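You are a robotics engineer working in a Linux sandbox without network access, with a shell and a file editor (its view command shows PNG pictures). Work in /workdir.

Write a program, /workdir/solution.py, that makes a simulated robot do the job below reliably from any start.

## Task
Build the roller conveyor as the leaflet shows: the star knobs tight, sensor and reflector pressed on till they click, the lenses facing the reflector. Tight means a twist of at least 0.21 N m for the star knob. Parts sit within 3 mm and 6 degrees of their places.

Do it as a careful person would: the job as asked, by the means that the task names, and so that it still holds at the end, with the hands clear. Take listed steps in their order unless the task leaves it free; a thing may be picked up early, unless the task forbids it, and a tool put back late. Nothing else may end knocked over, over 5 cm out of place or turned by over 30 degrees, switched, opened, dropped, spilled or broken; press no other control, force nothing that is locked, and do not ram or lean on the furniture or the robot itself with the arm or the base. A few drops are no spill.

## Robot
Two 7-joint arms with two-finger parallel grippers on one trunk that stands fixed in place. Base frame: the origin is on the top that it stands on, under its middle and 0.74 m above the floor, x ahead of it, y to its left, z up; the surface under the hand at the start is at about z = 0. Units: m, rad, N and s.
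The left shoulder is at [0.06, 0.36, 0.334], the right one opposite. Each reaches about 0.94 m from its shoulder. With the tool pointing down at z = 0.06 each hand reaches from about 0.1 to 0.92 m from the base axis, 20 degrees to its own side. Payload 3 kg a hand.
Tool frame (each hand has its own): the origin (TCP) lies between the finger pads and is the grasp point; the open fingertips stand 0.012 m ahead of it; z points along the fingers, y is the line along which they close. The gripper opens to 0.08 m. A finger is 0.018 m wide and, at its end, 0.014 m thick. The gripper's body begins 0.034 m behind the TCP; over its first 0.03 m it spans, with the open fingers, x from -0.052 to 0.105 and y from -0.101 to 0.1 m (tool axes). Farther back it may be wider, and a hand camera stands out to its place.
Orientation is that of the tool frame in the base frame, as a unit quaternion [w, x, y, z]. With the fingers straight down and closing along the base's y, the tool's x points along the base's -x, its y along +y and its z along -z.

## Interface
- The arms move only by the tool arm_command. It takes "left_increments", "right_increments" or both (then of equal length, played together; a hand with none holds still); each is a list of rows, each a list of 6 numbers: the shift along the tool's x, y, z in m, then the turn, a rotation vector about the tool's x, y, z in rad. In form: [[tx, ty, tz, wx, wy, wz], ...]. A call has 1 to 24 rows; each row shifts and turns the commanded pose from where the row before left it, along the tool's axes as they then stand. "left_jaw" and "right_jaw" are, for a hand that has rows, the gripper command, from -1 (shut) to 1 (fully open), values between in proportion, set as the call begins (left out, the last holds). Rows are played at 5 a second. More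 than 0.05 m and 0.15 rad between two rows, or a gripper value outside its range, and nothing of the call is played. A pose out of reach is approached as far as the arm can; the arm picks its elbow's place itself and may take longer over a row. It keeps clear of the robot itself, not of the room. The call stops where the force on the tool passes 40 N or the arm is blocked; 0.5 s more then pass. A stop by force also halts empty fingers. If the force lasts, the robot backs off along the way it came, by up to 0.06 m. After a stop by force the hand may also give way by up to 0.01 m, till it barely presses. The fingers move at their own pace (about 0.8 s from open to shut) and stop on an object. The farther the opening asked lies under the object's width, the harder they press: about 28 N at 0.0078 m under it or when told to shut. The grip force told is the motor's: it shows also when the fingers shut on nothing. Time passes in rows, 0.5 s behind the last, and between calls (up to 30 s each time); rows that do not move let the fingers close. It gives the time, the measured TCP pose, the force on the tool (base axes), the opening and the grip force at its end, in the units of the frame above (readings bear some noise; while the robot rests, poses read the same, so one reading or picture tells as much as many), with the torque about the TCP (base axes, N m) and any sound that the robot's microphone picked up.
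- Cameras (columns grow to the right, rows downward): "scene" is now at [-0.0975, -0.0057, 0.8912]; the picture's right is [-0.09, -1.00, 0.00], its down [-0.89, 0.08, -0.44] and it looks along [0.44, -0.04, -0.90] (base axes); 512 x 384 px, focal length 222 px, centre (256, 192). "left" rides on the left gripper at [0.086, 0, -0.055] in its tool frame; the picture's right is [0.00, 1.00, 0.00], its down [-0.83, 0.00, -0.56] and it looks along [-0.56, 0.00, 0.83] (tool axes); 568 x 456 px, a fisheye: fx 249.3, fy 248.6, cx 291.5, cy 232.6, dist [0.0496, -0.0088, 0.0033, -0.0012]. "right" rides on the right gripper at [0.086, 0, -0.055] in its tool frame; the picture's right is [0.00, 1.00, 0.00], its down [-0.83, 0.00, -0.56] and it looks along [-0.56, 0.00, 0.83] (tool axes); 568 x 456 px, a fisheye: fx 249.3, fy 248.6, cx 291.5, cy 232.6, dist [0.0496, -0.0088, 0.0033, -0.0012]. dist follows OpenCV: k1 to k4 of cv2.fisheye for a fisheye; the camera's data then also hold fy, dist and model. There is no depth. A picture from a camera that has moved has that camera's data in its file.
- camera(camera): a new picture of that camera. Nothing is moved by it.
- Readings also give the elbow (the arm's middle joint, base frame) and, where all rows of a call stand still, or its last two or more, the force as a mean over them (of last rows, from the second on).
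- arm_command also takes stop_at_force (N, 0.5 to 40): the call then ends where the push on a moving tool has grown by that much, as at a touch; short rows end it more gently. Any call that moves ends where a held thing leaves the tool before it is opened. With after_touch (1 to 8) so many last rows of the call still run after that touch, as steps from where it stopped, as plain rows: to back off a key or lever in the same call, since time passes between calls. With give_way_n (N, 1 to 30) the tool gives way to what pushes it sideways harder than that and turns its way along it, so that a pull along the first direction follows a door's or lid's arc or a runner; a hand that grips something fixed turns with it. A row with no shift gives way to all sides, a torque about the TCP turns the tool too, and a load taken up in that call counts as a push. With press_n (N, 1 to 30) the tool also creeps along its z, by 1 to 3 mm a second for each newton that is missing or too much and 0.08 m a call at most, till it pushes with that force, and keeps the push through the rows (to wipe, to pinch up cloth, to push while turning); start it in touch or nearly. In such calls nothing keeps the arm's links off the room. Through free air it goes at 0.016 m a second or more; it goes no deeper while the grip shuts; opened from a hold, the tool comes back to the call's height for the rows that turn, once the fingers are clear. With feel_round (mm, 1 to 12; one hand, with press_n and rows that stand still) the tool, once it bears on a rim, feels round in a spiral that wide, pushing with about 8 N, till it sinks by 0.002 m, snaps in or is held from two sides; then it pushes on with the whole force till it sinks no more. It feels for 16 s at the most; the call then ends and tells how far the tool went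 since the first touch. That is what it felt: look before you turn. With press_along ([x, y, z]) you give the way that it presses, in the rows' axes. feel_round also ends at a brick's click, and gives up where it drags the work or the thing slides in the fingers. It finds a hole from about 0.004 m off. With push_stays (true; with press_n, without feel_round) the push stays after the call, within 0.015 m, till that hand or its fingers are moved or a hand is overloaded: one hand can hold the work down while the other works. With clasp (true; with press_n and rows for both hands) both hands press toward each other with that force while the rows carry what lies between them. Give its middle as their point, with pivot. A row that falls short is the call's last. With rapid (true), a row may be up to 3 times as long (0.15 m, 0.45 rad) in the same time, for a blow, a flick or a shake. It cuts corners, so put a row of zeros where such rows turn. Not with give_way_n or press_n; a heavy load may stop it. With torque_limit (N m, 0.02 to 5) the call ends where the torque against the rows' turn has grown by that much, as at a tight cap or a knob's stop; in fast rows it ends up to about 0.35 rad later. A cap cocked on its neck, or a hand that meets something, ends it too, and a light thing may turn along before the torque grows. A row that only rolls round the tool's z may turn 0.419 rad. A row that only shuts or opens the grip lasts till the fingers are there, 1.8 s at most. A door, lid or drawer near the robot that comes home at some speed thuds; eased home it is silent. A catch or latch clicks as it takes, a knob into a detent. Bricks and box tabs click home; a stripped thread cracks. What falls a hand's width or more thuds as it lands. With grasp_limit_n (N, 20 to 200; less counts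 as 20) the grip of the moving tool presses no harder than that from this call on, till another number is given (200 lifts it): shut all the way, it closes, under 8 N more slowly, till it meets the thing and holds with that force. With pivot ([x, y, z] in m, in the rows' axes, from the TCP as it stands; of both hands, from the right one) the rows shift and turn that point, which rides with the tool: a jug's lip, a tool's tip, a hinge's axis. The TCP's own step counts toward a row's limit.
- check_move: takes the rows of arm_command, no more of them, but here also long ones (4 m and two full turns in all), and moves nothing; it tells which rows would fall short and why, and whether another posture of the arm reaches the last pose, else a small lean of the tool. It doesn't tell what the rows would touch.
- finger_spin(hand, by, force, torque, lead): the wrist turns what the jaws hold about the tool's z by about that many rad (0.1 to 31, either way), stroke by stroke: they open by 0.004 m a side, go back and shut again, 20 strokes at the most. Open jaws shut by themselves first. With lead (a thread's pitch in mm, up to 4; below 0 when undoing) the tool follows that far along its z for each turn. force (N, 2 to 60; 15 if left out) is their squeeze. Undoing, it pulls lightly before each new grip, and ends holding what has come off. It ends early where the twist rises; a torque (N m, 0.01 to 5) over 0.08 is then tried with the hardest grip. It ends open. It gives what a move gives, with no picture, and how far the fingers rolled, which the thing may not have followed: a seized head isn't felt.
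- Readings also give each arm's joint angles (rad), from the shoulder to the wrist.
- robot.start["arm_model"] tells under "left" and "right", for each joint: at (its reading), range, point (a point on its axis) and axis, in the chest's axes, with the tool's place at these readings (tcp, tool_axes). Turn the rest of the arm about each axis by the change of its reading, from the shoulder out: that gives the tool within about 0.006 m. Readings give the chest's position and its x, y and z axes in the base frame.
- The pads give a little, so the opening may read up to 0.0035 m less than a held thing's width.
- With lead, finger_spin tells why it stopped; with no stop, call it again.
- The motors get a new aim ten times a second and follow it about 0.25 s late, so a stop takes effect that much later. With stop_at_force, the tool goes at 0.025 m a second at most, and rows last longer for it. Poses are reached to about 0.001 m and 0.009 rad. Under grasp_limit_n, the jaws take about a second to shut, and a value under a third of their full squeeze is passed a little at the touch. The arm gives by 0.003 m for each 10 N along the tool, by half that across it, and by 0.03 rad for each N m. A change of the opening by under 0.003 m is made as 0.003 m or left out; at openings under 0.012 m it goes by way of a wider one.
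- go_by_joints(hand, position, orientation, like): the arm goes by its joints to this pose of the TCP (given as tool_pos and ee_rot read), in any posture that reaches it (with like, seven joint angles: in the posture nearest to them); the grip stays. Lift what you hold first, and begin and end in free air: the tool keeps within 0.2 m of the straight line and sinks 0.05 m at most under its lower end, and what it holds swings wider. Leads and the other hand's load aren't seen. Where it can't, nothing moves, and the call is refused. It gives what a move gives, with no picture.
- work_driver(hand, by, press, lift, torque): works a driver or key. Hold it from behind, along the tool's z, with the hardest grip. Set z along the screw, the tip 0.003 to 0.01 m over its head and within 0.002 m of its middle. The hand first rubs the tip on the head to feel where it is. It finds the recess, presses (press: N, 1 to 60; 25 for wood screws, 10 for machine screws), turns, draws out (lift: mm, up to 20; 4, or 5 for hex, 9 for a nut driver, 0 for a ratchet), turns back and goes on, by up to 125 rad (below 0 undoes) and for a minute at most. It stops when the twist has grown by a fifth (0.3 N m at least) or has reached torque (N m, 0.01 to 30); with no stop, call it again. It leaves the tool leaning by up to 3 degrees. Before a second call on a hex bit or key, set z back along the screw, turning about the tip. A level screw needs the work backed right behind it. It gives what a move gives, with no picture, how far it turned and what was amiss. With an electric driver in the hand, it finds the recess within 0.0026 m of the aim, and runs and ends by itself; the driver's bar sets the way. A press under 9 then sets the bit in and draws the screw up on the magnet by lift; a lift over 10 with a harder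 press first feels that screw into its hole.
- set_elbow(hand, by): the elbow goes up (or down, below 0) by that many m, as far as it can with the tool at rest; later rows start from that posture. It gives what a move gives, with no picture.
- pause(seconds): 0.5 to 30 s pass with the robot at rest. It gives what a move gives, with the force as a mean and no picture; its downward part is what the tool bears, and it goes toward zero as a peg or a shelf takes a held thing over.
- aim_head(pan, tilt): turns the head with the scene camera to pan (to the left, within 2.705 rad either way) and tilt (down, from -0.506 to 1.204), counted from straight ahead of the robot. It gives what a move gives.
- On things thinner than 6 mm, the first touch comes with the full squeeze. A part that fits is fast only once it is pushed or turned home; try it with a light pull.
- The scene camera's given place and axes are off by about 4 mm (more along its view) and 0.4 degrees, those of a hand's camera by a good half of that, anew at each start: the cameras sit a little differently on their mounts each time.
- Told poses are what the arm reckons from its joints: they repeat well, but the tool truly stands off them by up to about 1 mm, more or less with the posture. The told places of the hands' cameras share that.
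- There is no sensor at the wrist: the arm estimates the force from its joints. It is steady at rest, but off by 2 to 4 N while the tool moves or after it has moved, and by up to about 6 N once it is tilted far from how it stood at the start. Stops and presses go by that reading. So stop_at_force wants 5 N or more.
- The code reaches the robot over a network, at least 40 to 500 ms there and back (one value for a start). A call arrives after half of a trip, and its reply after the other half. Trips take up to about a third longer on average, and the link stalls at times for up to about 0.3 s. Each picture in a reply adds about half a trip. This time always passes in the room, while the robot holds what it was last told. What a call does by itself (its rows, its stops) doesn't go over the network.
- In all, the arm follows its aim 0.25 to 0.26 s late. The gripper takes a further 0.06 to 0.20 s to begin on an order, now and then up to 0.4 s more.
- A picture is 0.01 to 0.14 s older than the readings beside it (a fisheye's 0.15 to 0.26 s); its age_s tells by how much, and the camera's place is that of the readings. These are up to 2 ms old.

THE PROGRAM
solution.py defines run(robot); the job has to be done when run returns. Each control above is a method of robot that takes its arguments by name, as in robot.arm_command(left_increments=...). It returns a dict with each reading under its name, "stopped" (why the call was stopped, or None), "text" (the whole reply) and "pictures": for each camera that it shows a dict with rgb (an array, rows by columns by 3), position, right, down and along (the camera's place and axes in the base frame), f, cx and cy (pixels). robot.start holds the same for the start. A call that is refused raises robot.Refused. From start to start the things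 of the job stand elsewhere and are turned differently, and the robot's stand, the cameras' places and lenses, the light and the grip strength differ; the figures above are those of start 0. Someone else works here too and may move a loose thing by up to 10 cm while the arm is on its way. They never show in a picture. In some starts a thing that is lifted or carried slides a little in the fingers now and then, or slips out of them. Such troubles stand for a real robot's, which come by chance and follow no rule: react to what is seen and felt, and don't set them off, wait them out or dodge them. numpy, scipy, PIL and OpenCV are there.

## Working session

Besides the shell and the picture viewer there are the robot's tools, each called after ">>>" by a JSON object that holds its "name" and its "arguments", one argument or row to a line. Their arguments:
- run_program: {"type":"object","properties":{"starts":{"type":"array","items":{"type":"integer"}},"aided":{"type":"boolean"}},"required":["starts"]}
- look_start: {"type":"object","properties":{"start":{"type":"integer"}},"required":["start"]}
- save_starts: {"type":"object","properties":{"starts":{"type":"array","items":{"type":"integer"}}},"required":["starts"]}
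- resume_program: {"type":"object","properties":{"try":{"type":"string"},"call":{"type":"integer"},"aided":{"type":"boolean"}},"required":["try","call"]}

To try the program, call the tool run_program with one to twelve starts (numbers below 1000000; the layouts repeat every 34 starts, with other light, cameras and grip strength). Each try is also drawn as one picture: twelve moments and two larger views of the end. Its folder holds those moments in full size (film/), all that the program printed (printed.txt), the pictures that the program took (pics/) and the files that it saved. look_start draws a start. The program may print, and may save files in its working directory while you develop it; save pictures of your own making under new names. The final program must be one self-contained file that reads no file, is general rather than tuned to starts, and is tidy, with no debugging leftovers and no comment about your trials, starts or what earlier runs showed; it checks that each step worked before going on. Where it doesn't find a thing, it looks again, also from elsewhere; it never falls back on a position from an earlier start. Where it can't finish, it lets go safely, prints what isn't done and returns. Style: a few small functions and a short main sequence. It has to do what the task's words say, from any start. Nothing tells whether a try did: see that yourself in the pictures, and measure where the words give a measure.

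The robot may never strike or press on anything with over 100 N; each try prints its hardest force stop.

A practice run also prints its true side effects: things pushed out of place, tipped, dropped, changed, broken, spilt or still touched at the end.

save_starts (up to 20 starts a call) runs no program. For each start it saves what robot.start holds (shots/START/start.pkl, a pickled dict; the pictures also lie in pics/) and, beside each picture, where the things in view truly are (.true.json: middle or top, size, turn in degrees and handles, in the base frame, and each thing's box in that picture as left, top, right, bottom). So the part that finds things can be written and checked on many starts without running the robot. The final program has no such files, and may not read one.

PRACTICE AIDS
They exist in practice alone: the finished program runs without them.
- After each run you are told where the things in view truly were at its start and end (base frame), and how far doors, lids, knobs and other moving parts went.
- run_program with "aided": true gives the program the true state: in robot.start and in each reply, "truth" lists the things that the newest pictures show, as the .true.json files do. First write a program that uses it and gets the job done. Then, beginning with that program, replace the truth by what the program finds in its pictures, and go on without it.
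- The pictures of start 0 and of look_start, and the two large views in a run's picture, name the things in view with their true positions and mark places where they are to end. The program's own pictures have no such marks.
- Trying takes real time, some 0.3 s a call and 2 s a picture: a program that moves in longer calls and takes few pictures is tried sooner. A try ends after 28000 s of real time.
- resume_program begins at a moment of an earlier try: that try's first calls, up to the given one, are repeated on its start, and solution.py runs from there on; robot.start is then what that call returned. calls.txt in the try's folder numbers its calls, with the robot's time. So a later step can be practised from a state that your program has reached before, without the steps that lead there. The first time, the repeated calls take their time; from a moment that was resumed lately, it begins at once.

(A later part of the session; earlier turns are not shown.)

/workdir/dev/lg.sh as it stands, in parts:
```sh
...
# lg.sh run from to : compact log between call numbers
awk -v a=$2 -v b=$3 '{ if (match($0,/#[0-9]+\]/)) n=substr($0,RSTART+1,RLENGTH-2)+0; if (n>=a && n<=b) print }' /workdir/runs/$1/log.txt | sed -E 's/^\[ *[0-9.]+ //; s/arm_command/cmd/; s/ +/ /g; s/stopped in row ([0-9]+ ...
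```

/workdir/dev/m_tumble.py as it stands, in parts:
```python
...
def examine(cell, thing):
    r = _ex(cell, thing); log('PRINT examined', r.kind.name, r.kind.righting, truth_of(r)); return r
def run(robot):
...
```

>>> {"name": "run_program", "arguments": {
  "starts": [6,8,10,21,25,31,34,36],
  "aided": true
}}

```text
start 6: the program ran to its end; ended at 2156 s after 1272 calls; force stops 0; side effects: none; picture: runs/032_start6/film.png
truly, at the start (base frame, m): drive roller middle [0.415, 0.436, 0.02], turned -90.0 degrees; steel roller middle [0.369, 0.436, 0.02], turned -90.0 degrees; steel roller middle [0.461, 0.436, 0.02], turned -90.0 degrees; steel roller middle [0.507, 0.435, 0.02], turned -90.0 degrees; steel roller middle [0.401, -0.141, 0.02], turned -113.0 degrees; steel roller middle [0.443, -0.159, 0.02], turned -113.0 degrees; steel roller middle [0.485, -0.177, 0.02], turned -113.0 degrees; side guide middle [0.2, 0.229, 0.008], turned -87.0 degrees; side guide middle [0.261, 0.156, 0.008], turned -96.0 degrees; end stop middle [0.147, -0.008, 0.023], turned -3.0 degrees; star knob middle [0.266, 0.427, 0.012], turned -117.0 degrees; star knob middle [0.26, -0.048, 0.012], turned -79.0 degrees; star knob middle [0.307, 0.351, 0.012], turned -86.0 degrees; star knob middle [0.251, -0.13, 0.012], turned -76.0 degrees; light sensor middle [0.181, -0.135, 0.018], turned -127.0 degrees; reflector middle [0.231, 0.512, 0.018], turned -60.0 degrees
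truly, at the end (base frame, m):

start 8: the program ran to its end; ended at 1216 s after 623 calls; force stops 0; side effects: none; picture: runs/032_start8/film.png
truly, at the start (base frame, m): drive roller middle [0.514, 0.389, 0.02], turned -105.0 degrees; steel roller middle [0.47, 0.401, 0.02], turned -105.0 degrees; steel roller middle [0.559, 0.378, 0.02], turned -105.0 degrees; steel roller middle [0.603, 0.366, 0.02], turned -105.0 degrees; steel roller middle [0.483, -0.258, 0.02], turned -120.0 degrees; steel roller middle [0.523, -0.281, 0.02], turned -120.0 degrees; steel roller middle [0.563, -0.304, 0.02], turned -120.0 degrees; side guide middle [0.191, 0.095, 0.008], turned -77.0 degrees; side guide middle [0.261, 0.047, 0.008], turned -90.0 degrees; end stop middle [0.212, -0.228, 0.023], turned -3.0 degrees; star knob middle [0.346, 0.339, 0.012], turned -113.0 degrees; star knob middle [0.307, -0.153, 0.012], turned -88.0 degrees; star knob middle [0.274, 0.262, 0.012], turned -90.0 degrees; star knob middle [0.395, -0.197, 0.012], turned -94.0 degrees; light sensor middle [0.397, -0.347, 0.018], turned -116.0 degrees; reflector middle [0.287, 0.433, 0.018], turned -63.0 degrees
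truly, at the end (base frame, m): drive roller middle [0.514, 0.389, 0.02], turned -105.0 degrees; steel roller middle [0.47, 0.401, 0.02], turned -105.0 degrees; steel roller middle [0.559, 0.378, 0.02], turned -105.0 degrees; steel roller middle [0.603, 0.366, 0.02], turned -105.0 degrees; steel roller middle [0.483, -0.258, 0.02], turned -120.0 degrees; steel roller middle [0.523, -0.281, 0.02], turned -120.0 degrees; steel roller middle [0.563, -0.304, 0.02], turned -120.0 degrees; side guide middle [0.191, 0.095, 0.008], turned -77.0 degrees; side guide middle [0.261, 0.047, 0.008], turned -90.0 degrees; end stop middle [0.412, 0.425, 0.023], turned -2.0 degrees; star knob middle [0.346, 0.339, 0.012], turned -113.0 degrees; star knob middle [0.307, -0.153, 0.012], turned -88.0 degrees; star knob middle [0.509, -0.468, 0.013], turned -14.0 degrees; star knob middle [0.379, -0.481, 0.012], turned 55.0 degrees; light sensor middle [0.41, -0.39, 0.018], turned -121.0 degrees; reflector middle [0.287, 0.433, 0.018], turned -63.0 degrees

start 10: the program ran to its end; ended at 875 s after 534 calls; force stops 0; side effects: none; picture: runs/032_start10/film.png
truly, at the start (base frame, m): drive roller middle [0.466, 0.386, 0.02], turned -89.0 degrees; steel roller middle [0.42, 0.385, 0.02], turned -89.0 degrees; steel roller middle [0.512, 0.386, 0.02], turned -89.0 degrees; steel roller middle [0.558, 0.387, 0.02], turned -89.0 degrees; steel roller middle [0.378, -0.295, 0.02], turned -84.0 degrees; steel roller middle [0.423, -0.29, 0.02], turned -84.0 degrees; steel roller middle [0.469, -0.285, 0.02], turned -84.0 degrees; side guide middle [0.221, -0.003, 0.008], turned -91.0 degrees; side guide middle [0.283, 0.071, 0.008], turned -96.0 degrees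; end stop middle [0.131, -0.13, 0.023], turned 15.0 degrees; star knob middle [0.187, 0.291, 0.012], turned -117.0 degrees; star knob middle [0.38, -0.165, 0.012], turned -108.0 degrees; star knob middle [0.363, 0.281, 0.012], turned -102.0 degrees; star knob middle [0.217, -0.202, 0.012], turned -67.0 degrees; light sensor middle [0.288, -0.284, 0.018], turned -113.0 degrees; reflector middle [0.252, 0.439, 0.018], turned -82.0 degrees
truly, at the end (base frame, m): drive roller middle [0.466, 0.386, 0.02], turned -89.0 degrees; steel roller middle [0.42, 0.385, 0.02], turned -89.0 degrees; steel roller middle [0.512, 0.386, 0.02], turned -89.0 degrees; steel roller middle [0.558, 0.387, 0.02], turned -89.0 degrees; steel roller middle [0.378, -0.295, 0.02], turned -84.0 degrees; steel roller middle [0.423, -0.29, 0.02], turned -84.0 degrees; steel roller middle [0.469, -0.285, 0.02], turned -84.0 degrees; side guide middle [0.2, -0.061, 0.008], turned -91.0 degrees; side guide middle [0.283, 0.071, 0.008], turned -96.0 degrees; end stop middle [0.379, 0.511, 0.023], turned -76.0 degrees; star knob middle [0.187, 0.291, 0.012], turned -117.0 degrees; star knob middle [0.409, -0.481, 0.012], turned -178.0 degrees; star knob middle [0.363, 0.281, 0.012], turned -102.0 degrees; star knob middle [0.5, -0.449, 0.012], turned 94.0 degrees; light sensor middle [0.619, 0.51, 0.018], turned 171.0 degrees; reflector middle [0.252, 0.439, 0.018], turned -82.0 degrees

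start 21: the program ran to its end; ended at 1427 s after 723 calls; force stops 0; side effects: none; picture: runs/032_start21/film.png
truly, at the start (base frame, m): drive roller middle [0.421, 0.411, 0.02], turned -123.0 degrees; steel roller middle [0.383, 0.436, 0.02], turned -123.0 degrees; steel roller middle [0.46, 0.386, 0.02], turned -123.0 degrees; steel roller middle [0.498, 0.361, 0.02], turned -123.0 degrees; steel roller middle [0.374, -0.316, 0.02], turned -87.0 degrees; steel roller middle [0.42, -0.314, 0.02], turned -87.0 degrees; steel roller middle [0.466, -0.311, 0.02], turned -87.0 degrees; side guide middle [0.185, 0.089, 0.008], turned -93.0 degrees; side guide middle [0.261, 0.028, 0.008], turned -90.0 degrees; end stop middle [0.097, -0.161, 0.023], turned 36.0 degrees; star knob middle [0.21, 0.292, 0.012], turned -117.0 degrees; star knob middle [0.267, -0.184, 0.012], turned -66.0 degrees; star knob middle [0.27, 0.216, 0.012], turned -95.0 degrees; star knob middle [0.361, -0.165, 0.012], turned -116.0 degrees; light sensor middle [0.175, -0.292, 0.018], turned -88.0 degrees; reflector middle [0.272, 0.297, 0.018], turned -98.0 degrees
truly, at the end (base frame, m): drive roller middle [0.421, 0.411, 0.02], turned -123.0 degrees; steel roller middle [0.383, 0.436, 0.02], turned -123.0 degrees; steel roller middle [0.46, 0.386, 0.02], turned -123.0 degrees; steel roller middle [0.498, 0.361, 0.02], turned -123.0 degrees; steel roller middle [0.374, -0.316, 0.02], turned -87.0 degrees; steel roller middle [0.42, -0.314, 0.02], turned -87.0 degrees; steel roller middle [0.466, -0.311, 0.02], turned -87.0 degrees; side guide middle [0.185, 0.089, 0.008], turned -93.0 degrees; side guide middle [0.261, 0.028, 0.008], turned -90.0 degrees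; end stop middle [0.646, 0.224, 0.009], turned -99.0 degrees; star knob middle [0.21, 0.292, 0.012], turned -117.0 degrees; star knob middle [0.399, 0.309, 0.012], turned 167.0 degrees; star knob middle [0.27, 0.216, 0.012], turned -95.0 degrees; star knob middle [0.378, -0.48, 0.012], turned 13.0 degrees; light sensor middle [0.62, 0.361, 0.018], turned -88.0 degrees; reflector middle [0.501, -0.479, 0.018], turned 34.0 degrees

start 25: the program ran to its end; ended at 899 s after 454 calls; force stops 0; side effects: none; picture: runs/032_start25/film.png
truly, at the start (base frame, m): drive roller middle [0.441, 0.396, 0.02], turned -75.0 degrees; steel roller middle [0.397, 0.384, 0.02], turned -75.0 degrees; steel roller middle [0.485, 0.408, 0.02], turned -75.0 degrees; steel roller middle [0.53, 0.42, 0.02], turned -75.0 degrees; steel roller middle [0.42, -0.334, 0.02], turned -62.0 degrees; steel roller middle [0.461, -0.312, 0.02], turned -62.0 degrees; steel roller middle [0.502, -0.291, 0.02], turned -62.0 degrees; side guide middle [0.193, 0.097, 0.008], turned -88.0 degrees; side guide middle [0.252, 0.021, 0.008], turned -89.0 degrees; end stop middle [0.165, -0.226, 0.023], turned 36.0 degrees; star knob middle [0.17, 0.291, 0.012], turned -109.0 degrees; star knob middle [0.291, -0.179, 0.012], turned -115.0 degrees; star knob middle [0.301, 0.315, 0.012], turned -65.0 degrees; star knob middle [0.269, -0.233, 0.012], turned -99.0 degrees; light sensor middle [0.293, -0.301, 0.018], turned -109.0 degrees; reflector middle [0.229, 0.293, 0.018], turned -66.0 degrees
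truly, at the end (base frame, m): drive roller middle [0.441, 0.396, 0.02], turned -75.0 degrees; steel roller middle [0.397, 0.384, 0.02], turned -75.0 degrees; steel roller middle [0.485, 0.408, 0.02], turned -75.0 degrees; steel roller middle [0.53, 0.42, 0.02], turned -75.0 degrees; steel roller middle [0.42, -0.334, 0.02], turned -62.0 degrees; steel roller middle [0.461, -0.312, 0.02], turned -62.0 degrees; steel roller middle [0.502, -0.291, 0.02], turned -62.0 degrees; side guide middle [0.193, 0.097, 0.008], turned -88.0 degrees; side guide middle [0.252, 0.021, 0.008], turned -89.0 degrees; end stop middle [0.62, 0.42, 0.023], turned -134.0 degrees; star knob middle [0.17, 0.291, 0.012], turned -109.0 degrees; star knob middle [0.338, -0.207, 0.012], turned -122.0 degrees; star knob middle [0.301, 0.315, 0.012], turned -65.0 degrees; star knob middle [0.589, 0.511, 0.012], turned -8.0 degrees; light sensor middle [0.379, -0.51, 0.018], turned -169.0 degrees; reflector middle [0.412, -0.387, 0.012], turned -63.0 degrees

start 31: the program ran to its end; ended at 1610 s after 960 calls; force stops 0; side effects: none; picture: runs/032_start31/film.png
truly, at the start (base frame, m): drive roller middle [0.404, 0.376, 0.02], turned -80.0 degrees; steel roller middle [0.358, 0.368, 0.02], turned -80.0 degrees; steel roller middle [0.449, 0.384, 0.02], turned -80.0 degrees; steel roller middle [0.494, 0.391, 0.02], turned -80.0 degrees; steel roller middle [0.5, -0.275, 0.02], turned -105.0 degrees; steel roller middle [0.544, -0.287, 0.02], turned -105.0 degrees; steel roller middle [0.589, -0.298, 0.02], turned -105.0 degrees; side guide middle [0.19, -0.02, 0.008], turned -92.0 degrees; side guide middle [0.282, 0.017, 0.008], turned -94.0 degrees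; end stop middle [0.237, -0.27, 0.023], turned 9.0 degrees; star knob middle [0.169, 0.306, 0.012], turned -128.0 degrees; star knob middle [0.29, -0.175, 0.012], turned -77.0 degrees; star knob middle [0.241, 0.286, 0.012], turned -57.0 degrees; star knob middle [0.299, -0.272, 0.012], turned -103.0 degrees; light sensor middle [0.341, -0.197, 0.018], turned -100.0 degrees; reflector middle [0.262, 0.399, 0.018], turned -57.0 degrees
truly, at the end (base frame, m): drive roller middle [0.404, 0.376, 0.02], turned -80.0 degrees; steel roller middle [0.358, 0.368, 0.02], turned -80.0 degrees; steel roller middle [0.449, 0.384, 0.02], turned -80.0 degrees; steel roller middle [0.494, 0.391, 0.02], turned -80.0 degrees; steel roller middle [0.5, -0.275, 0.02], turned -105.0 degrees; steel roller middle [0.544, -0.287, 0.02], turned -105.0 degrees; steel roller middle [0.589, -0.298, 0.02], turned -105.0 degrees; side guide middle [0.19, -0.02, 0.008], turned -92.0 degrees; side guide middle [0.282, 0.017, 0.008], turned -94.0 degrees; end stop middle [0.382, -0.451, 0.023], turned -174.0 degrees; star knob middle [0.169, 0.306, 0.012], turned -128.0 degrees; star knob middle [0.378, -0.301, 0.012], turned -121.0 degrees; star knob middle [0.241, 0.286, 0.012], turned -57.0 degrees; star knob middle [0.622, 0.509, 0.012], turned -124.0 degrees; light sensor middle [0.532, -0.511, 0.018], turned -178.0 degrees; reflector middle [0.591, 0.419, 0.009], turned -104.0 degrees

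start 34: the program ran to its end; ended at 1255 s after 607 calls; force stops 0; side effects: none; picture: runs/032_start34/film.png
truly, at the start (base frame, m): drive roller middle [0.452, 0.284, 0.02], turned -62.0 degrees; steel roller middle [0.412, 0.262, 0.02], turned -62.0 degrees; steel roller middle [0.493, 0.306, 0.02], turned -62.0 degrees; steel roller middle [0.533, 0.328, 0.02], turned -62.0 degrees; steel roller middle [0.435, -0.38, 0.02], turned -90.0 degrees; steel roller middle [0.481, -0.38, 0.02], turned -90.0 degrees; steel roller middle [0.527, -0.38, 0.02], turned -90.0 degrees; side guide middle [0.165, 0.005, 0.008], turned -86.0 degrees; side guide middle [0.237, -0.037, 0.008], turned -83.0 degrees; end stop middle [0.207, -0.309, 0.023], turned 12.0 degrees; star knob middle [0.314, 0.236, 0.012], turned -71.0 degrees; star knob middle [0.33, -0.26, 0.011], turned -60.0 degrees; star knob middle [0.315, 0.162, 0.012], turned -60.0 degrees; star knob middle [0.282, -0.39, 0.012], turned -113.0 degrees; light sensor middle [0.332, -0.354, 0.018], turned -112.0 degrees; reflector middle [0.176, 0.26, 0.018], turned -100.0 degrees
truly, at the end (base frame, m): drive roller middle [0.452, 0.284, 0.02], turned -62.0 degrees; steel roller middle [0.412, 0.262, 0.02], turned -62.0 degrees; steel roller middle [0.493, 0.306, 0.02], turned -62.0 degrees; steel roller middle [0.533, 0.328, 0.02], turned -62.0 degrees; steel roller middle [0.436, -0.38, 0.02], turned -90.0 degrees; steel roller middle [0.481, -0.38, 0.02], turned -90.0 degrees; steel roller middle [0.527, -0.38, 0.02], turned -90.0 degrees; side guide middle [0.165, 0.005, 0.008], turned -86.0 degrees; side guide middle [0.237, -0.037, 0.008], turned -83.0 degrees; end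 stop middle [0.56, -0.51, 0.074], turned 102.0 degrees; star knob middle [0.621, -0.482, 0.012], turned -168.0 degrees; star knob middle [0.33, -0.26, 0.011], turned -60.0 degrees; star knob middle [0.315, 0.162, 0.012], turned -60.0 degrees; star knob middle [0.327, -0.41, 0.012], turned 52.0 degrees; light sensor middle [0.41, -0.51, 0.018], turned -8.0 degrees; reflector middle [0.387, 0.479, 0.018], turned 84.0 degrees

start 36: the program ran to its end; ended at 778 s after 417 calls; force stops 0; side effects: none; picture: runs/032_start36/film.png
truly, at the start (base frame, m): drive roller middle [0.395, 0.389, 0.02], turned -84.0 degrees; steel roller middle [0.349, 0.384, 0.02], turned -84.0 degrees; steel roller middle [0.441, 0.394, 0.02], turned -84.0 degrees; steel roller middle [0.486, 0.399, 0.02], turned -84.0 degrees; steel roller middle [0.464, -0.316, 0.02], turned -66.0 degrees; steel roller middle [0.506, -0.298, 0.02], turned -66.0 degrees; steel roller middle [0.548, -0.279, 0.02], turned -66.0 degrees; side guide middle [0.205, 0.085, 0.008], turned -87.0 degrees; side guide middle [0.26, 0.077, 0.008], turned -89.0 degrees; end stop middle [0.187, -0.199, 0.023], turned 18.0 degrees; star knob middle [0.178, 0.308, 0.012], turned -120.0 degrees; star knob middle [0.388, -0.153, 0.012], turned -98.0 degrees; star knob middle [0.321, 0.257, 0.012], turned -102.0 degrees; star knob middle [0.279, -0.24, 0.012], turned -109.0 degrees; light sensor middle [0.364, -0.216, 0.018], turned -78.0 degrees; reflector middle [0.258, 0.359, 0.018], turned -69.0 degrees
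truly, at the end (base frame, m): drive roller middle [0.395, 0.389, 0.02], turned -84.0 degrees; steel roller middle [0.349, 0.384, 0.02], turned -84.0 degrees; steel roller middle [0.441, 0.394, 0.02], turned -84.0 degrees; steel roller middle [0.486, 0.399, 0.02], turned -84.0 degrees; steel roller middle [0.464, -0.316, 0.02], turned -66.0 degrees; steel roller middle [0.506, -0.298, 0.02], turned -66.0 degrees; steel roller middle [0.548, -0.279, 0.02], turned -66.0 degrees; side guide middle [0.205, 0.085, 0.008], turned -87.0 degrees; side guide middle [0.26, 0.077, 0.008], turned -89.0 degrees; end stop middle [0.348, -0.421, 0.023], turned 112.0 degrees; star knob middle [0.178, 0.308, 0.012], turned -120.0 degrees; star knob middle [0.621, -0.419, 0.012], turned 122.0 degrees; star knob middle [0.321, 0.257, 0.012], turned -102.0 degrees; star knob middle [0.56, -0.482, 0.012], turned -62.0 degrees; light sensor middle [0.621, -0.51, 0.018], turned -120.0 degrees; reflector middle [0.573, 0.435, 0.018], turned 21.0 degrees
```

```bash
cd /workdir; cat /tmp/dry/c.txt | cut -c1-330; for s in 6 8 10 21 25 31 34 36; do echo "== $s"; grep -h -E "PRINT|Error" runs/032_start$s/log.txt | sed -E 's/^\[ *[0-9.]+ //; s/PRINT //; s/array//; s/ +/ /g; s/(star |light |end )//; s/examined/ex/; s/\(\(\[[^]]*\]\), /t/; s/\]//; s/stopped in row.*hand\): //' | cut -c1-70 | tr '\n' '|' | cut -c1-1300; echo; done
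```

```text
2 ok sim748s real184s calls364 push0 setdown[ 410 -450] | knob[178 308] l yaw-0 tilt[ 0 55] off[-2. 19.] slide[0 0] room5.9 40s | setdown[590 480] | setdown[200  60] | reflector[258 359] l yaw21 tilt[ 0 45] off[ 3. 21.] slide[0 0] room22.9 11s
18 ok sim671s real95s calls320 push0 reflector[240 423] l yaw-28 tilt[ 0 55] off[ 3. 20.] slide[0 0] room17.0 4s
21 ok sim700s real78s calls341 push0 sensor[ 175 -292] l yaw-178 tilt[  0 -38] off[-2. 16.] slide[0 0] room11.3  | setdown[200 -30]
27 ok sim750s real144s calls365 push0 roller[513 295] l yaw84 tilt[0 0] off[0. 4.] slide[0 0] room2.0 0s | knob[365 155] l yaw-93 tilt[0 0] off[ 0. 17.] slide[0 0] room2.2 26s | nochoice light sensor 1s | sensor[ 183 -384] r yaw-23 tilt[ 0 65] off[-4. 20.] slide[0 0] room5.7 1s | stop[ 228 -376] r yaw-86 tilt[-6 65] off[-39.  23
5 ok sim698s real160s calls341 push0 sensor[ 281 -403] r yaw-14 tilt[ 0 45] off[-3. 21.] slide[0 0] room22.9 2s | stop[ 206 -314] r yaw96 tilt[ 0 65] off[54. 16.] slide[0 0] room6.7 11s | setdown[ 560 -450]
7 ok sim692s real130s calls341 push0 knob[367 149] l yaw-4 tilt[13 10] off[ 2. 19.] slide[0 0] room1.3 24s | setdown[590 420] | sensor[ 284 -310] r yaw-21 tilt[ 0 45] off[-3. 21.] slide[0 0] room24.0 3s | reflector[275 283] l yaw37 tilt[-7 45] off[ 3. 21.] slide[0 0] room7.8 3s
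31 ok sim710s real128s calls345 push0 knob[169 306] r yaw172 tilt[  0 -38] off[-1. 17.] slide[0 0] room5.8 46s | setdown[ 410 -420] | reflector[262 399] l yaw33 tilt[ 0 45] off[ 3. 21.] slide[0 0] room7.5 2s
== 6
#81 the left hand was held up: it fell short|#124 fell sensor t90, -31.0)|#145 fell reflector t90, 124.0)|#163 fell knob t180, -41.0)|#184 fell knob t61, 91.0)|#223 ex knob 75 t180)|#254 ex knob 61 t60)|#288 ex knob 0 t0)|#288 UP knob t0)|#303 ex knob 61 t61)|#332 ex knob 61 t61)|#360 ex knob 0 t0)|#360 UP knob t0)|#372 ex reflector 90 t90)|#406 ex reflector 90 t90)|#433 ex reflector 90 t90)|#460 ex reflector 90 t90)|#487 ex reflector 90 t90)|#514 ex reflector 90 t90)|#544 ex reflector 90 t90)|#547 the reflector is no longer where it was|#588 ex reflector 90 t90)|#626 ex reflector 90 t90)|#656 ex reflector 90 t90)|#683 ex reflector 90 t90)|#712 ex reflector 90 t90)|#745 ex reflector 90 t90)|#777 ex reflector 90 t90)|#810 ex reflector 90 t90)|#831 the reflector does not get upright|#869 ex reflector 90 t90)|#903 ex reflector 90 t90)|#936 ex reflector 90 t90)|#967 ex reflector 90 t90)|#1000 ex reflector 90 t90)|#1033 ex reflector 90 t90)|#1066 ex reflector 90 t90)|#1099 ex reflector 90 t90)|#1120 the reflector does not get upright|#1157 ex sensor 90 t90)|#1192 ex sensor 0 t0)|#1201 UP sensor t0)|#1210 ex stop 90 t90)|#1244 ex stop -90 t90)|#1272 ex stop 0 []|#1272 UP stop []|

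== 8
#63 fell stop t0, -2.0)|#85 fell sensor t90, 67.0)|#95 the fingers do not get round the reflector|#132 fell knob t180, -47.0)|#151 fell knob t180, -58.0)|#180 ex knob 75 t180)|#214 ex knob 61 t60)|#246 ex knob 0 t0)|#246 UP knob t0)|#258 ex knob 75 t180)|#289 ex knob 75 t180)|#316 the fallen knob is no longer where it was|#347 the fallen knob is no longer where it was|#377 the fallen knob is no longer where it was|#403 UP reflector t0)|#424 ex sensor 90 t90)|#488 ex sensor 0 []|#532 ex sensor 90 t90)|#571 ex sensor 90 t90)|#620 ex sensor 0 t0)|#623 UP sensor t0)|

== 10
#66 fell stop t90, -1.0)|#84 fell sensor t90, 170.0)|#89 the stop is no longer where it was|#132 fell knob t90, 64.0)|#150 fell knob t60, -106.0)|#181 ex knob 61 t60)|#209 ex knob 0 t0)|#209 UP knob t0)|#227 ex knob 90 t90)|#279 ex knob 0 t0)|#279 UP knob t0)|#283 UP reflector t0)|#307 ex sensor 90 t90)|#374 ex sensor 90 t90)|#425 ex sensor 0 t0)|#434 UP sensor t0)|#465 ex stop 90 t90)|#499 ex stop -90 t90)|#534 ex stop 0 t0)|#534 UP stop t0)|

== 21
#63 fell stop t91, -99.0)|#84 fell sensor t180, 92.0)|#105 fell reflector t90, -101.0)|#120 fell knob t180, -1.0)|#139 fell knob t180, 167.0)|#169 ex knob 75 t180)|#201 ex knob 61 t60)|#239 ex knob 0 t0)|#239 UP knob t0)|#257 ex knob 75 t180)|#261 the knob is no longer where it was|#296 ex knob 75 t180)|#300 the knob is no longer where it was|#336 ex knob 75 t180)|#340 the knob is no longer where it was|#372 ex reflector 90 t90)|#407 ex reflector 90 t90)|#438 ex reflector 0 t0)|#441 UP reflector t0)|#477 ex sensor 0 []|#508 ex sensor 0 t180)|#527 the front of the sensor is not to be seen|#567 the front of the sensor is not to be seen|#608 the front of the sensor is not to be seen|#639 ex stop 90 t91)|#639 no hand gets at the stop|#672 ex stop 90 t91)|#672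 no hand gets at the stop|#704 ex stop 90 t91)|#704 no hand gets at the stop|

== 25
#62 fell stop t90, 121.0)|#84 fell sensor t90, 139.0)|#110 fell reflector t99, -63.0)|#128 fell knob t180, -22.0)|#137 the knob is no longer where it was|#186 ex knob 75 t180)|#216 ex knob 61 t60)|#245 ex knob 0 t0)|#245 UP knob t0)|#251 the front of the reflector is not to be seen|#280 UP reflector t99)|#292 ex sensor 90 t90)|#330 ex sensor 90 t90)|#366 ex sensor 0 t0)|#375 UP sensor t0)|#390 ex stop 90 t90)|#422 ex stop -90 t90)|#454 ex stop 0 t180)|#454 UP stop t180)|

== 31
#63 fell stop t90, -91.0)|#87 fell sensor t90, -87.0)|#104 fell reflector t90, -104.0)|#122 fell knob t180, 12.0)|#141 fell knob t180, 134.0)|#178 ex knob 75 t180)|#215 ex knob 61 t60)|#252 ex knob 0 t0)|#252 UP knob t0)|#266 ex knob 75 t180)|#292 ex knob 61 t61)|#321 ex knob 0 t0)|#321 UP knob t0)|#330 the fallen reflector is no longer where it was|#364 ex reflector 90 t90)|#392 ex reflector 90 t90)|#419 ex reflector 90 t90)|#446 ex reflector 90 t90)|#473 ex reflector 90 t90)|#500 ex reflector 90 t90)|#527 ex reflector 90 t90)|#554 ex reflector 90 t90)|#572 the reflector does not get upright|#604 ex reflector 90 t90)|#632 ex reflector 90 t90)|#659 ex reflector 90 t90)|#686 ex reflector 90 t90)|#713 ex reflector 90 t90)|#740 ex reflector 90 t90)|#767 ex reflector 90 t90)|#794 ex reflector 90 t90)|#812 the reflector does not get upright|#841 ex sensor 90 t90)|#873 ex sensor 0 t0)|#882 UP sensor t0)|#894 ex stop 90 t90)|#931 ex stop -90 t90)|#960 ex stop 0 t180)|#960 UP stop t180)|

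== 34
#68 fell stop t90, 104.0)|#83 fell sensor t90, 44.0)|#104 fell reflector t99, 83.0)|#122 fell knob t3, -60.0)|#137 fell knob t3, -60.0)|#169 ex knob 90 t90)|#217 the fingers missed the knob|#251 ex knob 61 t61)|#279 ex knob 61 t61)|#306 ex knob 0 t0)|#306 UP knob t0)|#318 ex knob 61 t60)|#318 no hand gets at the knob|#353 ex knob 61 t60)|#353 no hand gets at the knob|#390 ex knob 61 t60)|#390 no hand gets at the knob|#430 ex reflector 90 t99)|#473 ex reflector 0 t0)|#476 UP reflector t0)|#496 ex sensor 90 t90)|#535 ex sensor 0 t0)|#541 UP sensor t0)|#563 ex stop 90 t90)|#580 there is no free spot for the stop|

== 36
#65 fell stop t0, 112.0)|#89 fell sensor t90, -172.0)|#106 fell reflector t180, 21.0)|#121 fell knob t60, -43.0)|#142 fell knob t60, 140.0)|#171 ex knob 61 t60)|#207 ex knob 0 t0)|#207 UP knob t0)|#222 ex knob 61 t60)|#255 ex knob 0 t0)|#255 UP knob t0)|#260 the front of the reflector is not to be seen|#284 the front of the reflector is not to be seen|#309 the front of the reflector is not to be seen|#337 ex sensor 90 t90)|#384 ex sensor 90 t90)|#414 ex sensor 0 t0)|#417 UP sensor t0)|
```

```bash
cd /workdir && wc -l dev/src/*.py && cat dev/src/1_geom.py dev/src/2_parts.py
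```

```text
  158 dev/src/1_geom.py
  213 dev/src/2_parts.py
  177 dev/src/3_vision.py
  336 dev/src/4_arm.py
  181 dev/src/5_cell.py
  372 dev/src/6_take.py
  197 dev/src/7_fit.py
   83 dev/src/8_main.py
 1717 total
"""Builds the roller conveyor of the leaflet: rollers, guides, star knobs, sensor, reflector, end stop.

Parts are found by colour and measured by fitting their edge models to the pictures. Grasps and arm
postures are planned against a box model of the table top. Each part is checked in the hand before it
is put in, and in its place afterwards. Poses are 4 x 4 matrices; lengths are in m unless marked mm.
"""
from contextlib import suppress
from dataclasses import dataclass
from functools import cached_property, lru_cache, partial
from heapq import heappop, heappush
from itertools import islice, product

import cv2
import numpy as np
from numpy.linalg import inv, norm
from scipy.spatial.transform import Rotation

MM = 0.001
DEG = np.pi / 180
NOTHING = np.zeros((0, 4, 4))


class Trouble(Exception):
    """A step that did not work as planned."""


class NoWay(Trouble):
    """A move that was not begun, for want of a clear way."""


def ranked(options):
    """Yields options by their sums of costs, least first, as (sum, option).

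    Each option comes with an iterator of its costs, none below 0, which is run only as far as needed.
    """
    queue = [(0.0, index, option, costs) for index, (option, costs) in enumerate(options)]
    while queue:
        total, index, option, costs = heappop(queue)
        cost = next(costs, None)
        if cost is None:
            yield total, option
        elif cost < np.inf:
            heappush(queue, (total + cost, index, option, costs))


def least(ranking):
    return next((total for total, _ in ranking), np.inf)


# ---------------------------------------------------------------- poses and boxes

def pose(position=(0, 0, 0), turn=(0, 0, 0)):
    result = np.eye(4)
    result[:3, :3] = cv2.Rodrigues(np.array(turn, float))[0]
    result[:3, 3] = position
    return result


def shift(x=0.0, y=0.0, z=0.0):
    result = np.eye(4)
    result[:3, 3] = x, y, z
    return result


def turn(x=0.0, y=0.0, z=0.0):
    return pose(turn=(x, y, z))


def apply(transform, points):
    return np.asarray(points) @ transform[:3, :3].T + transform[:3, 3]


def difference(start, end):
    """The shift and the rotation vector that lead from one pose to another, in the first one's axes."""
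    step = inv(start) @ end
    return np.concatenate([step[:3, 3], Rotation.from_matrix(step[:3, :3]).as_rotvec()])


def apart(first, second):
    return norm(first[:3, 3] - second[:3, 3])


def heading(of):
    return np.arctan2(of[1, 0], of[0, 0])


def raised(of, height):
    return shift(z=height) @ of


def at_height(of, z):
    return shift(z=z - of[2, 3]) @ of


def upright(of, z):
    return shift(*of[:2, 3], z) @ turn(z=heading(of))


def pointing_down(x, y, z, yaw=0.0):
    return shift(x, y, z) @ turn(z=yaw) @ turn(y=np.pi)


def line(waypoints, step, angle):
    """Poses along straight legs through the waypoints, at most a step and an angle apart."""
    result = [waypoints[0]]
    for start, end in zip(waypoints, waypoints[1:]):
        way = difference(start, end)
        count = int(max(norm(way[:3]) / step, norm(way[3:]) / angle)) + 1
        result += [start @ pose(way[:3] * k / count, way[3:] * k / count) for k in range(1, count + 1)]
    return np.array(result)


def boxes(*spans):
    """Boxes given as (x0, x1, y0, y1, z0, z1) in mm, each as the matrix that maps the cube +-1 onto it."""
    limits = np.array(spans, float).reshape(-1, 3, 2) * MM
    return np.array([shift(*lim.mean(1)) @ np.diag([*abs(lim[:, 1] - lim[:, 0]) / 2, 1]) for lim in limits])


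def unpack(solids):
    half = norm(solids[:, :3, :3], axis=1)
    return solids[:, :3, 3], solids[:, :3, :3] / half[:, None], half


def point_gaps(points, solids):
    """The distance of each point from the nearest box."""
    centre, axes, half = unpack(solids)
    local = points.reshape(-1, 3) @ axes - centre[:, None] @ axes
    outside = np.maximum(abs(local) - half[:, None], 0)
    return np.sqrt(np.einsum('mni,mni->mn', outside, outside).min(0)).reshape(points.shape[:-1])


def gap(first, second, far=0.03):
    """The least gap between two sets of boxes by separating axes: below 0 where they overlap, `far` at most."""
    first = first.reshape(-1, 4, 4)
    (centre_a, axes_a, half_a), (centre_b, axes_b, half_b) = unpack(first), unpack(second)
    extent_a, extent_b = abs(first[:, :3, :3]).sum(2), abs(second[:, :3, :3]).sum(2)
    near = abs(centre_a[:, None] - centre_b) - extent_a[:, None] - extent_b < far
    i, j = np.nonzero(near.all(2))
    if not len(i):
        return far
    rows_a, rows_b = axes_a[i].transpose(0, 2, 1), axes_b[j].transpose(0, 2, 1)
    axes = np.concatenate([rows_a, rows_b, np.cross(rows_a[:, :, None], rows_b[:, None]).reshape(-1, 9, 3)], 1)
    axes /= np.maximum(norm(axes, axis=2, keepdims=True), 1e-9)
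    spread = abs(axes @ first[i, :3, :3]).sum(2) + abs(axes @ second[j, :3, :3]).sum(2)
    gaps = abs(axes @ (centre_a[i] - centre_b[j])[..., None])[..., 0] - spread
    return min(far, np.where(spread > 1e-6, gaps, -np.inf).max(1).min())


def hidden(eye, points, solids):
    """Tells for each point whether a box lies between it and the eye."""
    inward = inv(solids)
    start = inward[:, :3, :3] @ eye + inward[:, :3, 3]
    way = (points - eye) @ inward[:, :3, :3].transpose(0, 2, 1) + 1e-12
    low, high = (-1 - start[:, None]) / way, (1 - start[:, None]) / way
    enter, leave = np.minimum(low, high).max(2), np.maximum(low, high).min(2)
    return ((enter < leave) & (enter < 1) & (leave > 0)).any(0)


# ---------------------------------------------------------------- shapes of the parts (mm)

def prism(outline, low, high, step=3.0, smooth=False, rims=(True, True)):
    """Points on the edges of an upright prism, as rows: point, direction, both face normals, smoothness."""
    corners = np.c_[outline, np.zeros(len(outline))]
    sides = np.roll(corners, -1, 0) - corners
    up = np.array([0.0, 0.0, 1.0])
    normals = np.cross(sides, up) / norm(sides, axis=1)[:, None]
    rows = []

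    def edge(start, way, first, second, soft):
        count = max(1, round(norm(way) / step))
        rows.extend([(start + way * (k + 0.5) / count) * MM, way / norm(way), first, second, [soft] * 3]
                    for k in range(count))

    for k, corner in enumerate(corners):
        if high > low:
            edge(corner + low * up, (high - low) * up, normals[k - 1], normals[k], smooth)
        for z, face, wanted in ((low, -up, rims[0]), (high, up, rims[1])):
            if wanted:
                edge(corner + z * up, sides[k], normals[k] if high > low else up, face, False)
    return np.array(rows)


def rectangle(x0, x1, y0, y1):
    return [(x0, y0), (x1, y0), (x1, y1), (x0, y1)]


def circle(radius, x=0.0, y=0.0, count=32):
    angles = np.arange(count) * 2 * np.pi / count
    return np.c_[x + radius * np.cos(angles), y + radius * np.sin(angles)]


def star(grown=0.0):
    angles = np.arange(48) * np.pi / 24
    radius = grown + np.tile([15.6, 14.9, 13.0, 11.1, 10.3, 11.1, 13.0, 14.9], 6)
    return np.c_[radius * np.cos(angles), radius * np.sin(angles)]


def mark(outline, z, step=3.0):
    """The edges of a flat figure that faces up."""
    return prism(outline, z, z, step, rims=(False, True))


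def rounded_block(x, y, z, radius, step):
    """The edges of a block with the half sides x, y and z, whose edges are rounded."""
    angles = (90 * np.arange(4)[:, None] + (10, 45, 80)).ravel() * DEG
    arcs, parts = np.c_[np.cos(angles), np.sin(angles)], []
    for k in range(3):
        inner = np.roll([x, y, z], -k) - radius
        edges = prism(np.sign(arcs) * inner[:2] + radius * arcs, -inner[2], inner[2], step, True, (False, False))
        edges.reshape(4, 3, -1, 5, 3)[:, 1, :, 4] = 0
        parts.append(np.roll(edges, k, axis=2))
    return np.concatenate(parts)


def moved(transform, edges):
    result = edges.copy()
    result[:, :4] = edges[:, :4] @ transform[:3, :3].T
    result[:, 0] += transform[:3, 3]
    return result


def patch(colour, z, *outlines, weight=1.0, step=2.0):
    """A level area that shows a colour, or with a weight below 0 does not; an outline within another is a hole."""
    corners = np.concatenate(outlines, dtype=float)
    grid = np.mgrid[corners[:, 0].min() + 1:corners[:, 0].max():step,
                    corners[:, 1].min() + 1:corners[:, 1].max():step].reshape(2, -1).T
    within = [sum(cv2.pointPolygonTest(np.float32(outline), tuple(point), False) > 0 for outline in outlines) % 2 == 1
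              for point in grid]
    return colour, weight, np.c_[grid[within], np.full(sum(within), z)] * MM


def oblong(colour, z, x, y, ground='table'):
    """The looks of a rectangle of one colour with the half sides x and y."""
    rim = rectangle(-x - 9, x + 9, -y - 9, y + 9), rectangle(-x - 3, x + 3, -y - 3, y + 3)
    return [patch(colour, z, rectangle(1 - x, x - 1, 1 - y, y - 1)), patch(colour, z, *rim, weight=-0.5),
            patch(ground, z, *rim, weight=0.2)]


@dataclass(eq=False)
class Kind:
    """What is known about a sort of thing. Its origin is its middle; fingers close on it along its y."""
    name: str
    edges: np.ndarray
    solids: np.ndarray
    looks: list
    height: float  # of its origin over the table, where it is first looked for
    symmetry: int = 2  # how many times its outline repeats in a turn round z
    guesses: tuple = (0,)  # turns in degrees by which a first look may be mistaken
    fill: float = 1.0  # how much of its boxes' cross-section is solid
    width: float = 0.0  # between the fingers
    play: float = 0.006  # between it and each open finger
    offsets: tuple = (0,)  # where the fingers may take it, in mm from its middle toward the camera, best first
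    heights: tuple = (0,)  # and in mm above its middle
    righting: float = 0  # for a fallen part: the turn in degrees round its y that brings it nearer to upright

    @property
    def half(self):
        return (abs(self.solids[:, :3, 3]) + abs(self.solids[:, :3, :3]).sum(2)).max(0)


RAIL_TOP = 0.06
RAIL_MIDDLE = 76
NOTCHES = [170 - 48 * k for k in range(7)]
STUDS = (146, -94)
PEG, SLOT = -146, -178
ALONG_X = turn(y=np.pi / 2)


def frame_kind():
    """The frame, with its origin at the height of the rails' tops; y runs along them toward the drive."""
    cuts = [(y, 4.15) for y in NOTCHES] + [(SLOT, 7.35)]
    outline = [(64.8, -196.3), (86.3, -196.3), (86.3, 196.3), (64.8, 196.3)]
    outline += [p for y, w in cuts for p in ((64.8, y + w), (74.8, y + w), (74.8, y - w), (64.8, y - w))]
    rail = np.concatenate([
        mark(outline, 0, 5), prism(rectangle(64.8, 86.3, -196.3, 196.3), -38, 0, 12, rims=(True, False)),
        prism(rectangle(72, 80, PEG - 4, PEG + 4), 0, 11.2, 3, rims=(False, True)),
        *[prism(circle(3, RAIL_MIDDLE, y, 16), 16, 28, 3, True, (False, True)) for y in STUDS]])
    solids = np.concatenate([
        boxes((-102, -87, 146, 196, -34, -4), (-87, 87, 131, 161, -60, -38), (-87, 87, -161, -131, -60, -38)),
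        *[boxes((s * 65, s * 87, -196.5, 196.5, -38, 0), (s * 72, s * 80, PEG - 4, PEG + 4, 0, 11),
                *[(s * 73, s * 79, y - 3, y + 3, 0, 28) for y in STUDS],
                *[(s * 87, s * 112, y - 15, y + 15, -60, -56) for y in (-146, 146)],
                *[(s * 95, s * 105, y - 5, y + 5, -56, -51) for y in (-146, 146)]) for s in (-1, 1)]])
    looks = [patch('metal', 0, *[rectangle(s * 67, s * 85, -195, 195) for s in (-1, 1)], step=4),
             patch('metal', -38, *[rectangle(-60, 60, y - 13, y + 13) for y in (-146, 146)], weight=0.5, step=4),
             patch('metal', 0, rectangle(-100, 100, -210, 210), rectangle(-90, 90, -200, 200), weight=-0.5, step=4),
             patch('metal', -38, rectangle(-40, 40, -125, 125), weight=-0.3, step=6)]
    return Kind('frame', np.concatenate([rail, moved(np.diag([-1.0, 1, 1, 1]), rail)]), solids, looks, RAIL_TOP)


def leaflet_kind():
    """The leaning board of the leaflet, with its origin in the middle of its lower front edge."""
    lean, slope = turn(y=-60 * DEG), np.tan(30 * DEG)
    looks = [patch('table', -6, rectangle(-12, -3, -210, 210), weight=0.3, step=6)]
    for z in (5, 60, 120, 180):
        x = z * slope
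        looks += [patch('paper', z, rectangle(x, x + 6, -208, 208), weight=0.15, step=6),
                  patch('paper', z, *[rectangle(x, x + 6, s * 192, s * 208) for s in (-1, 1)], weight=0.15, step=4),
                  patch('paper', z, *[rectangle(x, x + 6, s * 214, s * 230) for s in (-1, 1)], weight=-0.2, step=4)]
    solids = np.concatenate([lean @ boxes((0, 302, -211, 211, -10, 0)), boxes((70, 195, -211, 211, 0, 100))])
    return Kind('leaflet', moved(lean, mark(rectangle(0, 300, -210, 210), 0, 8)), solids, looks, 0.006, 1)


def rack_kind(slots):
    y = 23 * slots - 5
    walls = [rectangle(66, 81, -y, y), rectangle(-81, -66, -y, y)]
    edges = np.concatenate([prism(wall, -5, 11, 5) for wall in walls] + [prism(rectangle(-81, 81, -y, y), -11, -5, 5)])
    looks = [patch('wood', 11, *walls, step=3), *oblong('wood', 11, 81, y)[1:],
             patch('table', 0, rectangle(-81, 81, -y, y), weight=-0.5, step=6)]
    solids = boxes((66, 81, -y, y, -11, 11), (-81, -66, -y, y, -11, 11), (-81, 81, -y, y, -11, -5))
    return Kind('rack', edges, solids, looks, 0.011)


def roller_kind(name, colour):
    end = np.concatenate([mark(circle(11.1, count=48), 62.7), mark(circle(3.15, count=16), 74),
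                          prism(circle(3.95, count=16), 62.7, 73.2, 1.5, True, (True, False))])
    edges = np.concatenate([prism(circle(12.5), -61, 61, 4, True, (False, False)), end, moved(turn(x=np.pi), end)])
    solids = boxes(*[(-x, x, -y, y, -z, z) for x, y, z in ((61, 12.5, 7), (61, 7, 12.5), (61, 10.3, 10.3), (74, 3.3, 3.3))])
    return Kind(name, moved(ALONG_X, edges), solids,
                oblong(colour, 6, 62, 10, 'ground'), 0.02, fill=0.85, width=0.025, play=0.003,
                offsets=(0, 15, -15, 30, -30), heights=(4, 7))


def block_kind(name, colour, x, y, z, radius, *marks, **details):
    step = max(x / 30, 2)
    body = rounded_block(x, y, z, radius, step) if radius else prism(rectangle(-x, x, -y, y), -z, z, step)
    return Kind(name, np.concatenate([body, *marks]), boxes((-x, x, -y, y, -z, z)), oblong(colour, z, x, y), z * MM,
                fill=0.9, width=2 * y * MM, **details)


def fallen_kind(part, colour, lean, righting, width, symmetry=1, **details):
    """A part as it may lie after a fall; lean gives its turns in degrees round z, then x, then y."""
    lean = turn(y=lean[2] * DEG) @ turn(x=lean[1] * DEG) @ turn(z=lean[0] * DEG)
    points = apply(lean, part.edges[:, 0])
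    lean = shift(*-(points.min(0) + points.max(0)) / 2) @ lean
    x, y, z = np.ptp(points, axis=0) / 2 / MM
    looks = oblong(colour, max(z - 18, 0), part.fill * x, part.fill * y)
    return Kind(part.name, moved(lean, part.edges), lean @ part.solids, looks, z * MM, symmetry, fill=part.fill,
                width=width * MM, righting=righting, **details)


FRAME, LEAFLET, RACKS = frame_kind(), leaflet_kind(), [rack_kind(4), rack_kind(3)]
DRIVE_ROLLER, STEEL_ROLLER = roller_kind('drive roller', 'black'), roller_kind('steel roller', 'steel')
GUIDE = block_kind('side guide', 'yellow', 152, 10, 8, 0, *[mark(circle(3.4, x, 0, 16), 8) for x in (-120, 120)],
                   play=0.0035, offsets=(15, 0, 30, -20, 50, 70, -45), heights=(10.5, 12.5, 14.5))
END_STOP = block_kind('end stop', 'red', 74, 7, 23, 1.6,
                      offsets=(0, 15, -15, 35, -35, 50, -50, 62, -62), heights=(14, 21))
SENSOR, REFLECTOR = (block_kind(name, colour, 9, 10, 18, radius, guesses=range(0, 180, 30), heights=(13, 18))
                     for name, colour, radius in (('light sensor', 'blue', 1.5), ('reflector', 'white', 1.1)))
KNOB = Kind('star knob',
            np.concatenate([prism(star(), 0, 11.5, 3, True), mark(circle(4.2, count=16), 11.5),
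                            prism(circle(7.5, count=20), -11.5, 0, 3, True, (True, False))]),
            np.concatenate([*[turn(z=k * np.pi / 3) @ boxes((-15, 15, -3, 3, 0, 11.5)) for k in range(3)],
                            boxes((-9, 9, -9, 9, 0, 11.5), (-7.5, 7.5, -7.5, 7.5, -11.5, 0))]),
            [patch('black', 11.5, star(-1), circle(5), weight=0.6), patch('metal', 11.5, star(-1), weight=0.4),
             patch('black', 11.5, circle(3.5), weight=-0.2), patch('black', 11.5, circle(24), star(3), weight=-0.5),
             patch('wood', 11.5, circle(24), star(3), weight=-0.5), patch('table', 11.5, circle(24), star(3), weight=0.3)],
            0.0115, 6, (0, 20, 40), 0.8, 0.028, 0.004, heights=(10, 14, 17, 19.5))
ANY_WAY = range(0, 360, 30)
FALLEN = {
    KNOB: [fallen_kind(KNOB, 'black', (30, 0, -61), 61, 30, guesses=ANY_WAY, offsets=(9,), heights=(3, 6)),
           fallen_kind(KNOB, 'black', (30, 0, -90), 90, 30, guesses=ANY_WAY, offsets=(18, 6), heights=(5, 8)),
           fallen_kind(KNOB, 'black', (0, 0, 180), 75, 28, 6, guesses=KNOB.guesses, offsets=(1,), heights=(5.5, 7.5))],
    END_STOP: [fallen_kind(END_STOP, 'red', (0, 90, 0), 90, 46, 2, offsets=(15, 0, 40, 60, -30), heights=(10, 12)),
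               fallen_kind(END_STOP, 'red', (0, 0, 90), -90, 14, 2, offsets=(-12,), heights=(55,))],
    **{part: [fallen_kind(part, colour, (twist, 0, -90), 90, width, guesses=range(0, 180, 30), offsets=(13, 0), heights=(8, 11))
              for twist, width in ((0, 20), (90, 18))] for part, colour in ((SENSOR, 'blue'), (REFLECTOR, 'pale'))}}
HEADLONG = {part: fallen_kind(part, 'blue', (0, 0, 180), -90, 20, 2, offsets=(-4.5,), heights=(16,))
            for part in (SENSOR, REFLECTOR)}
```

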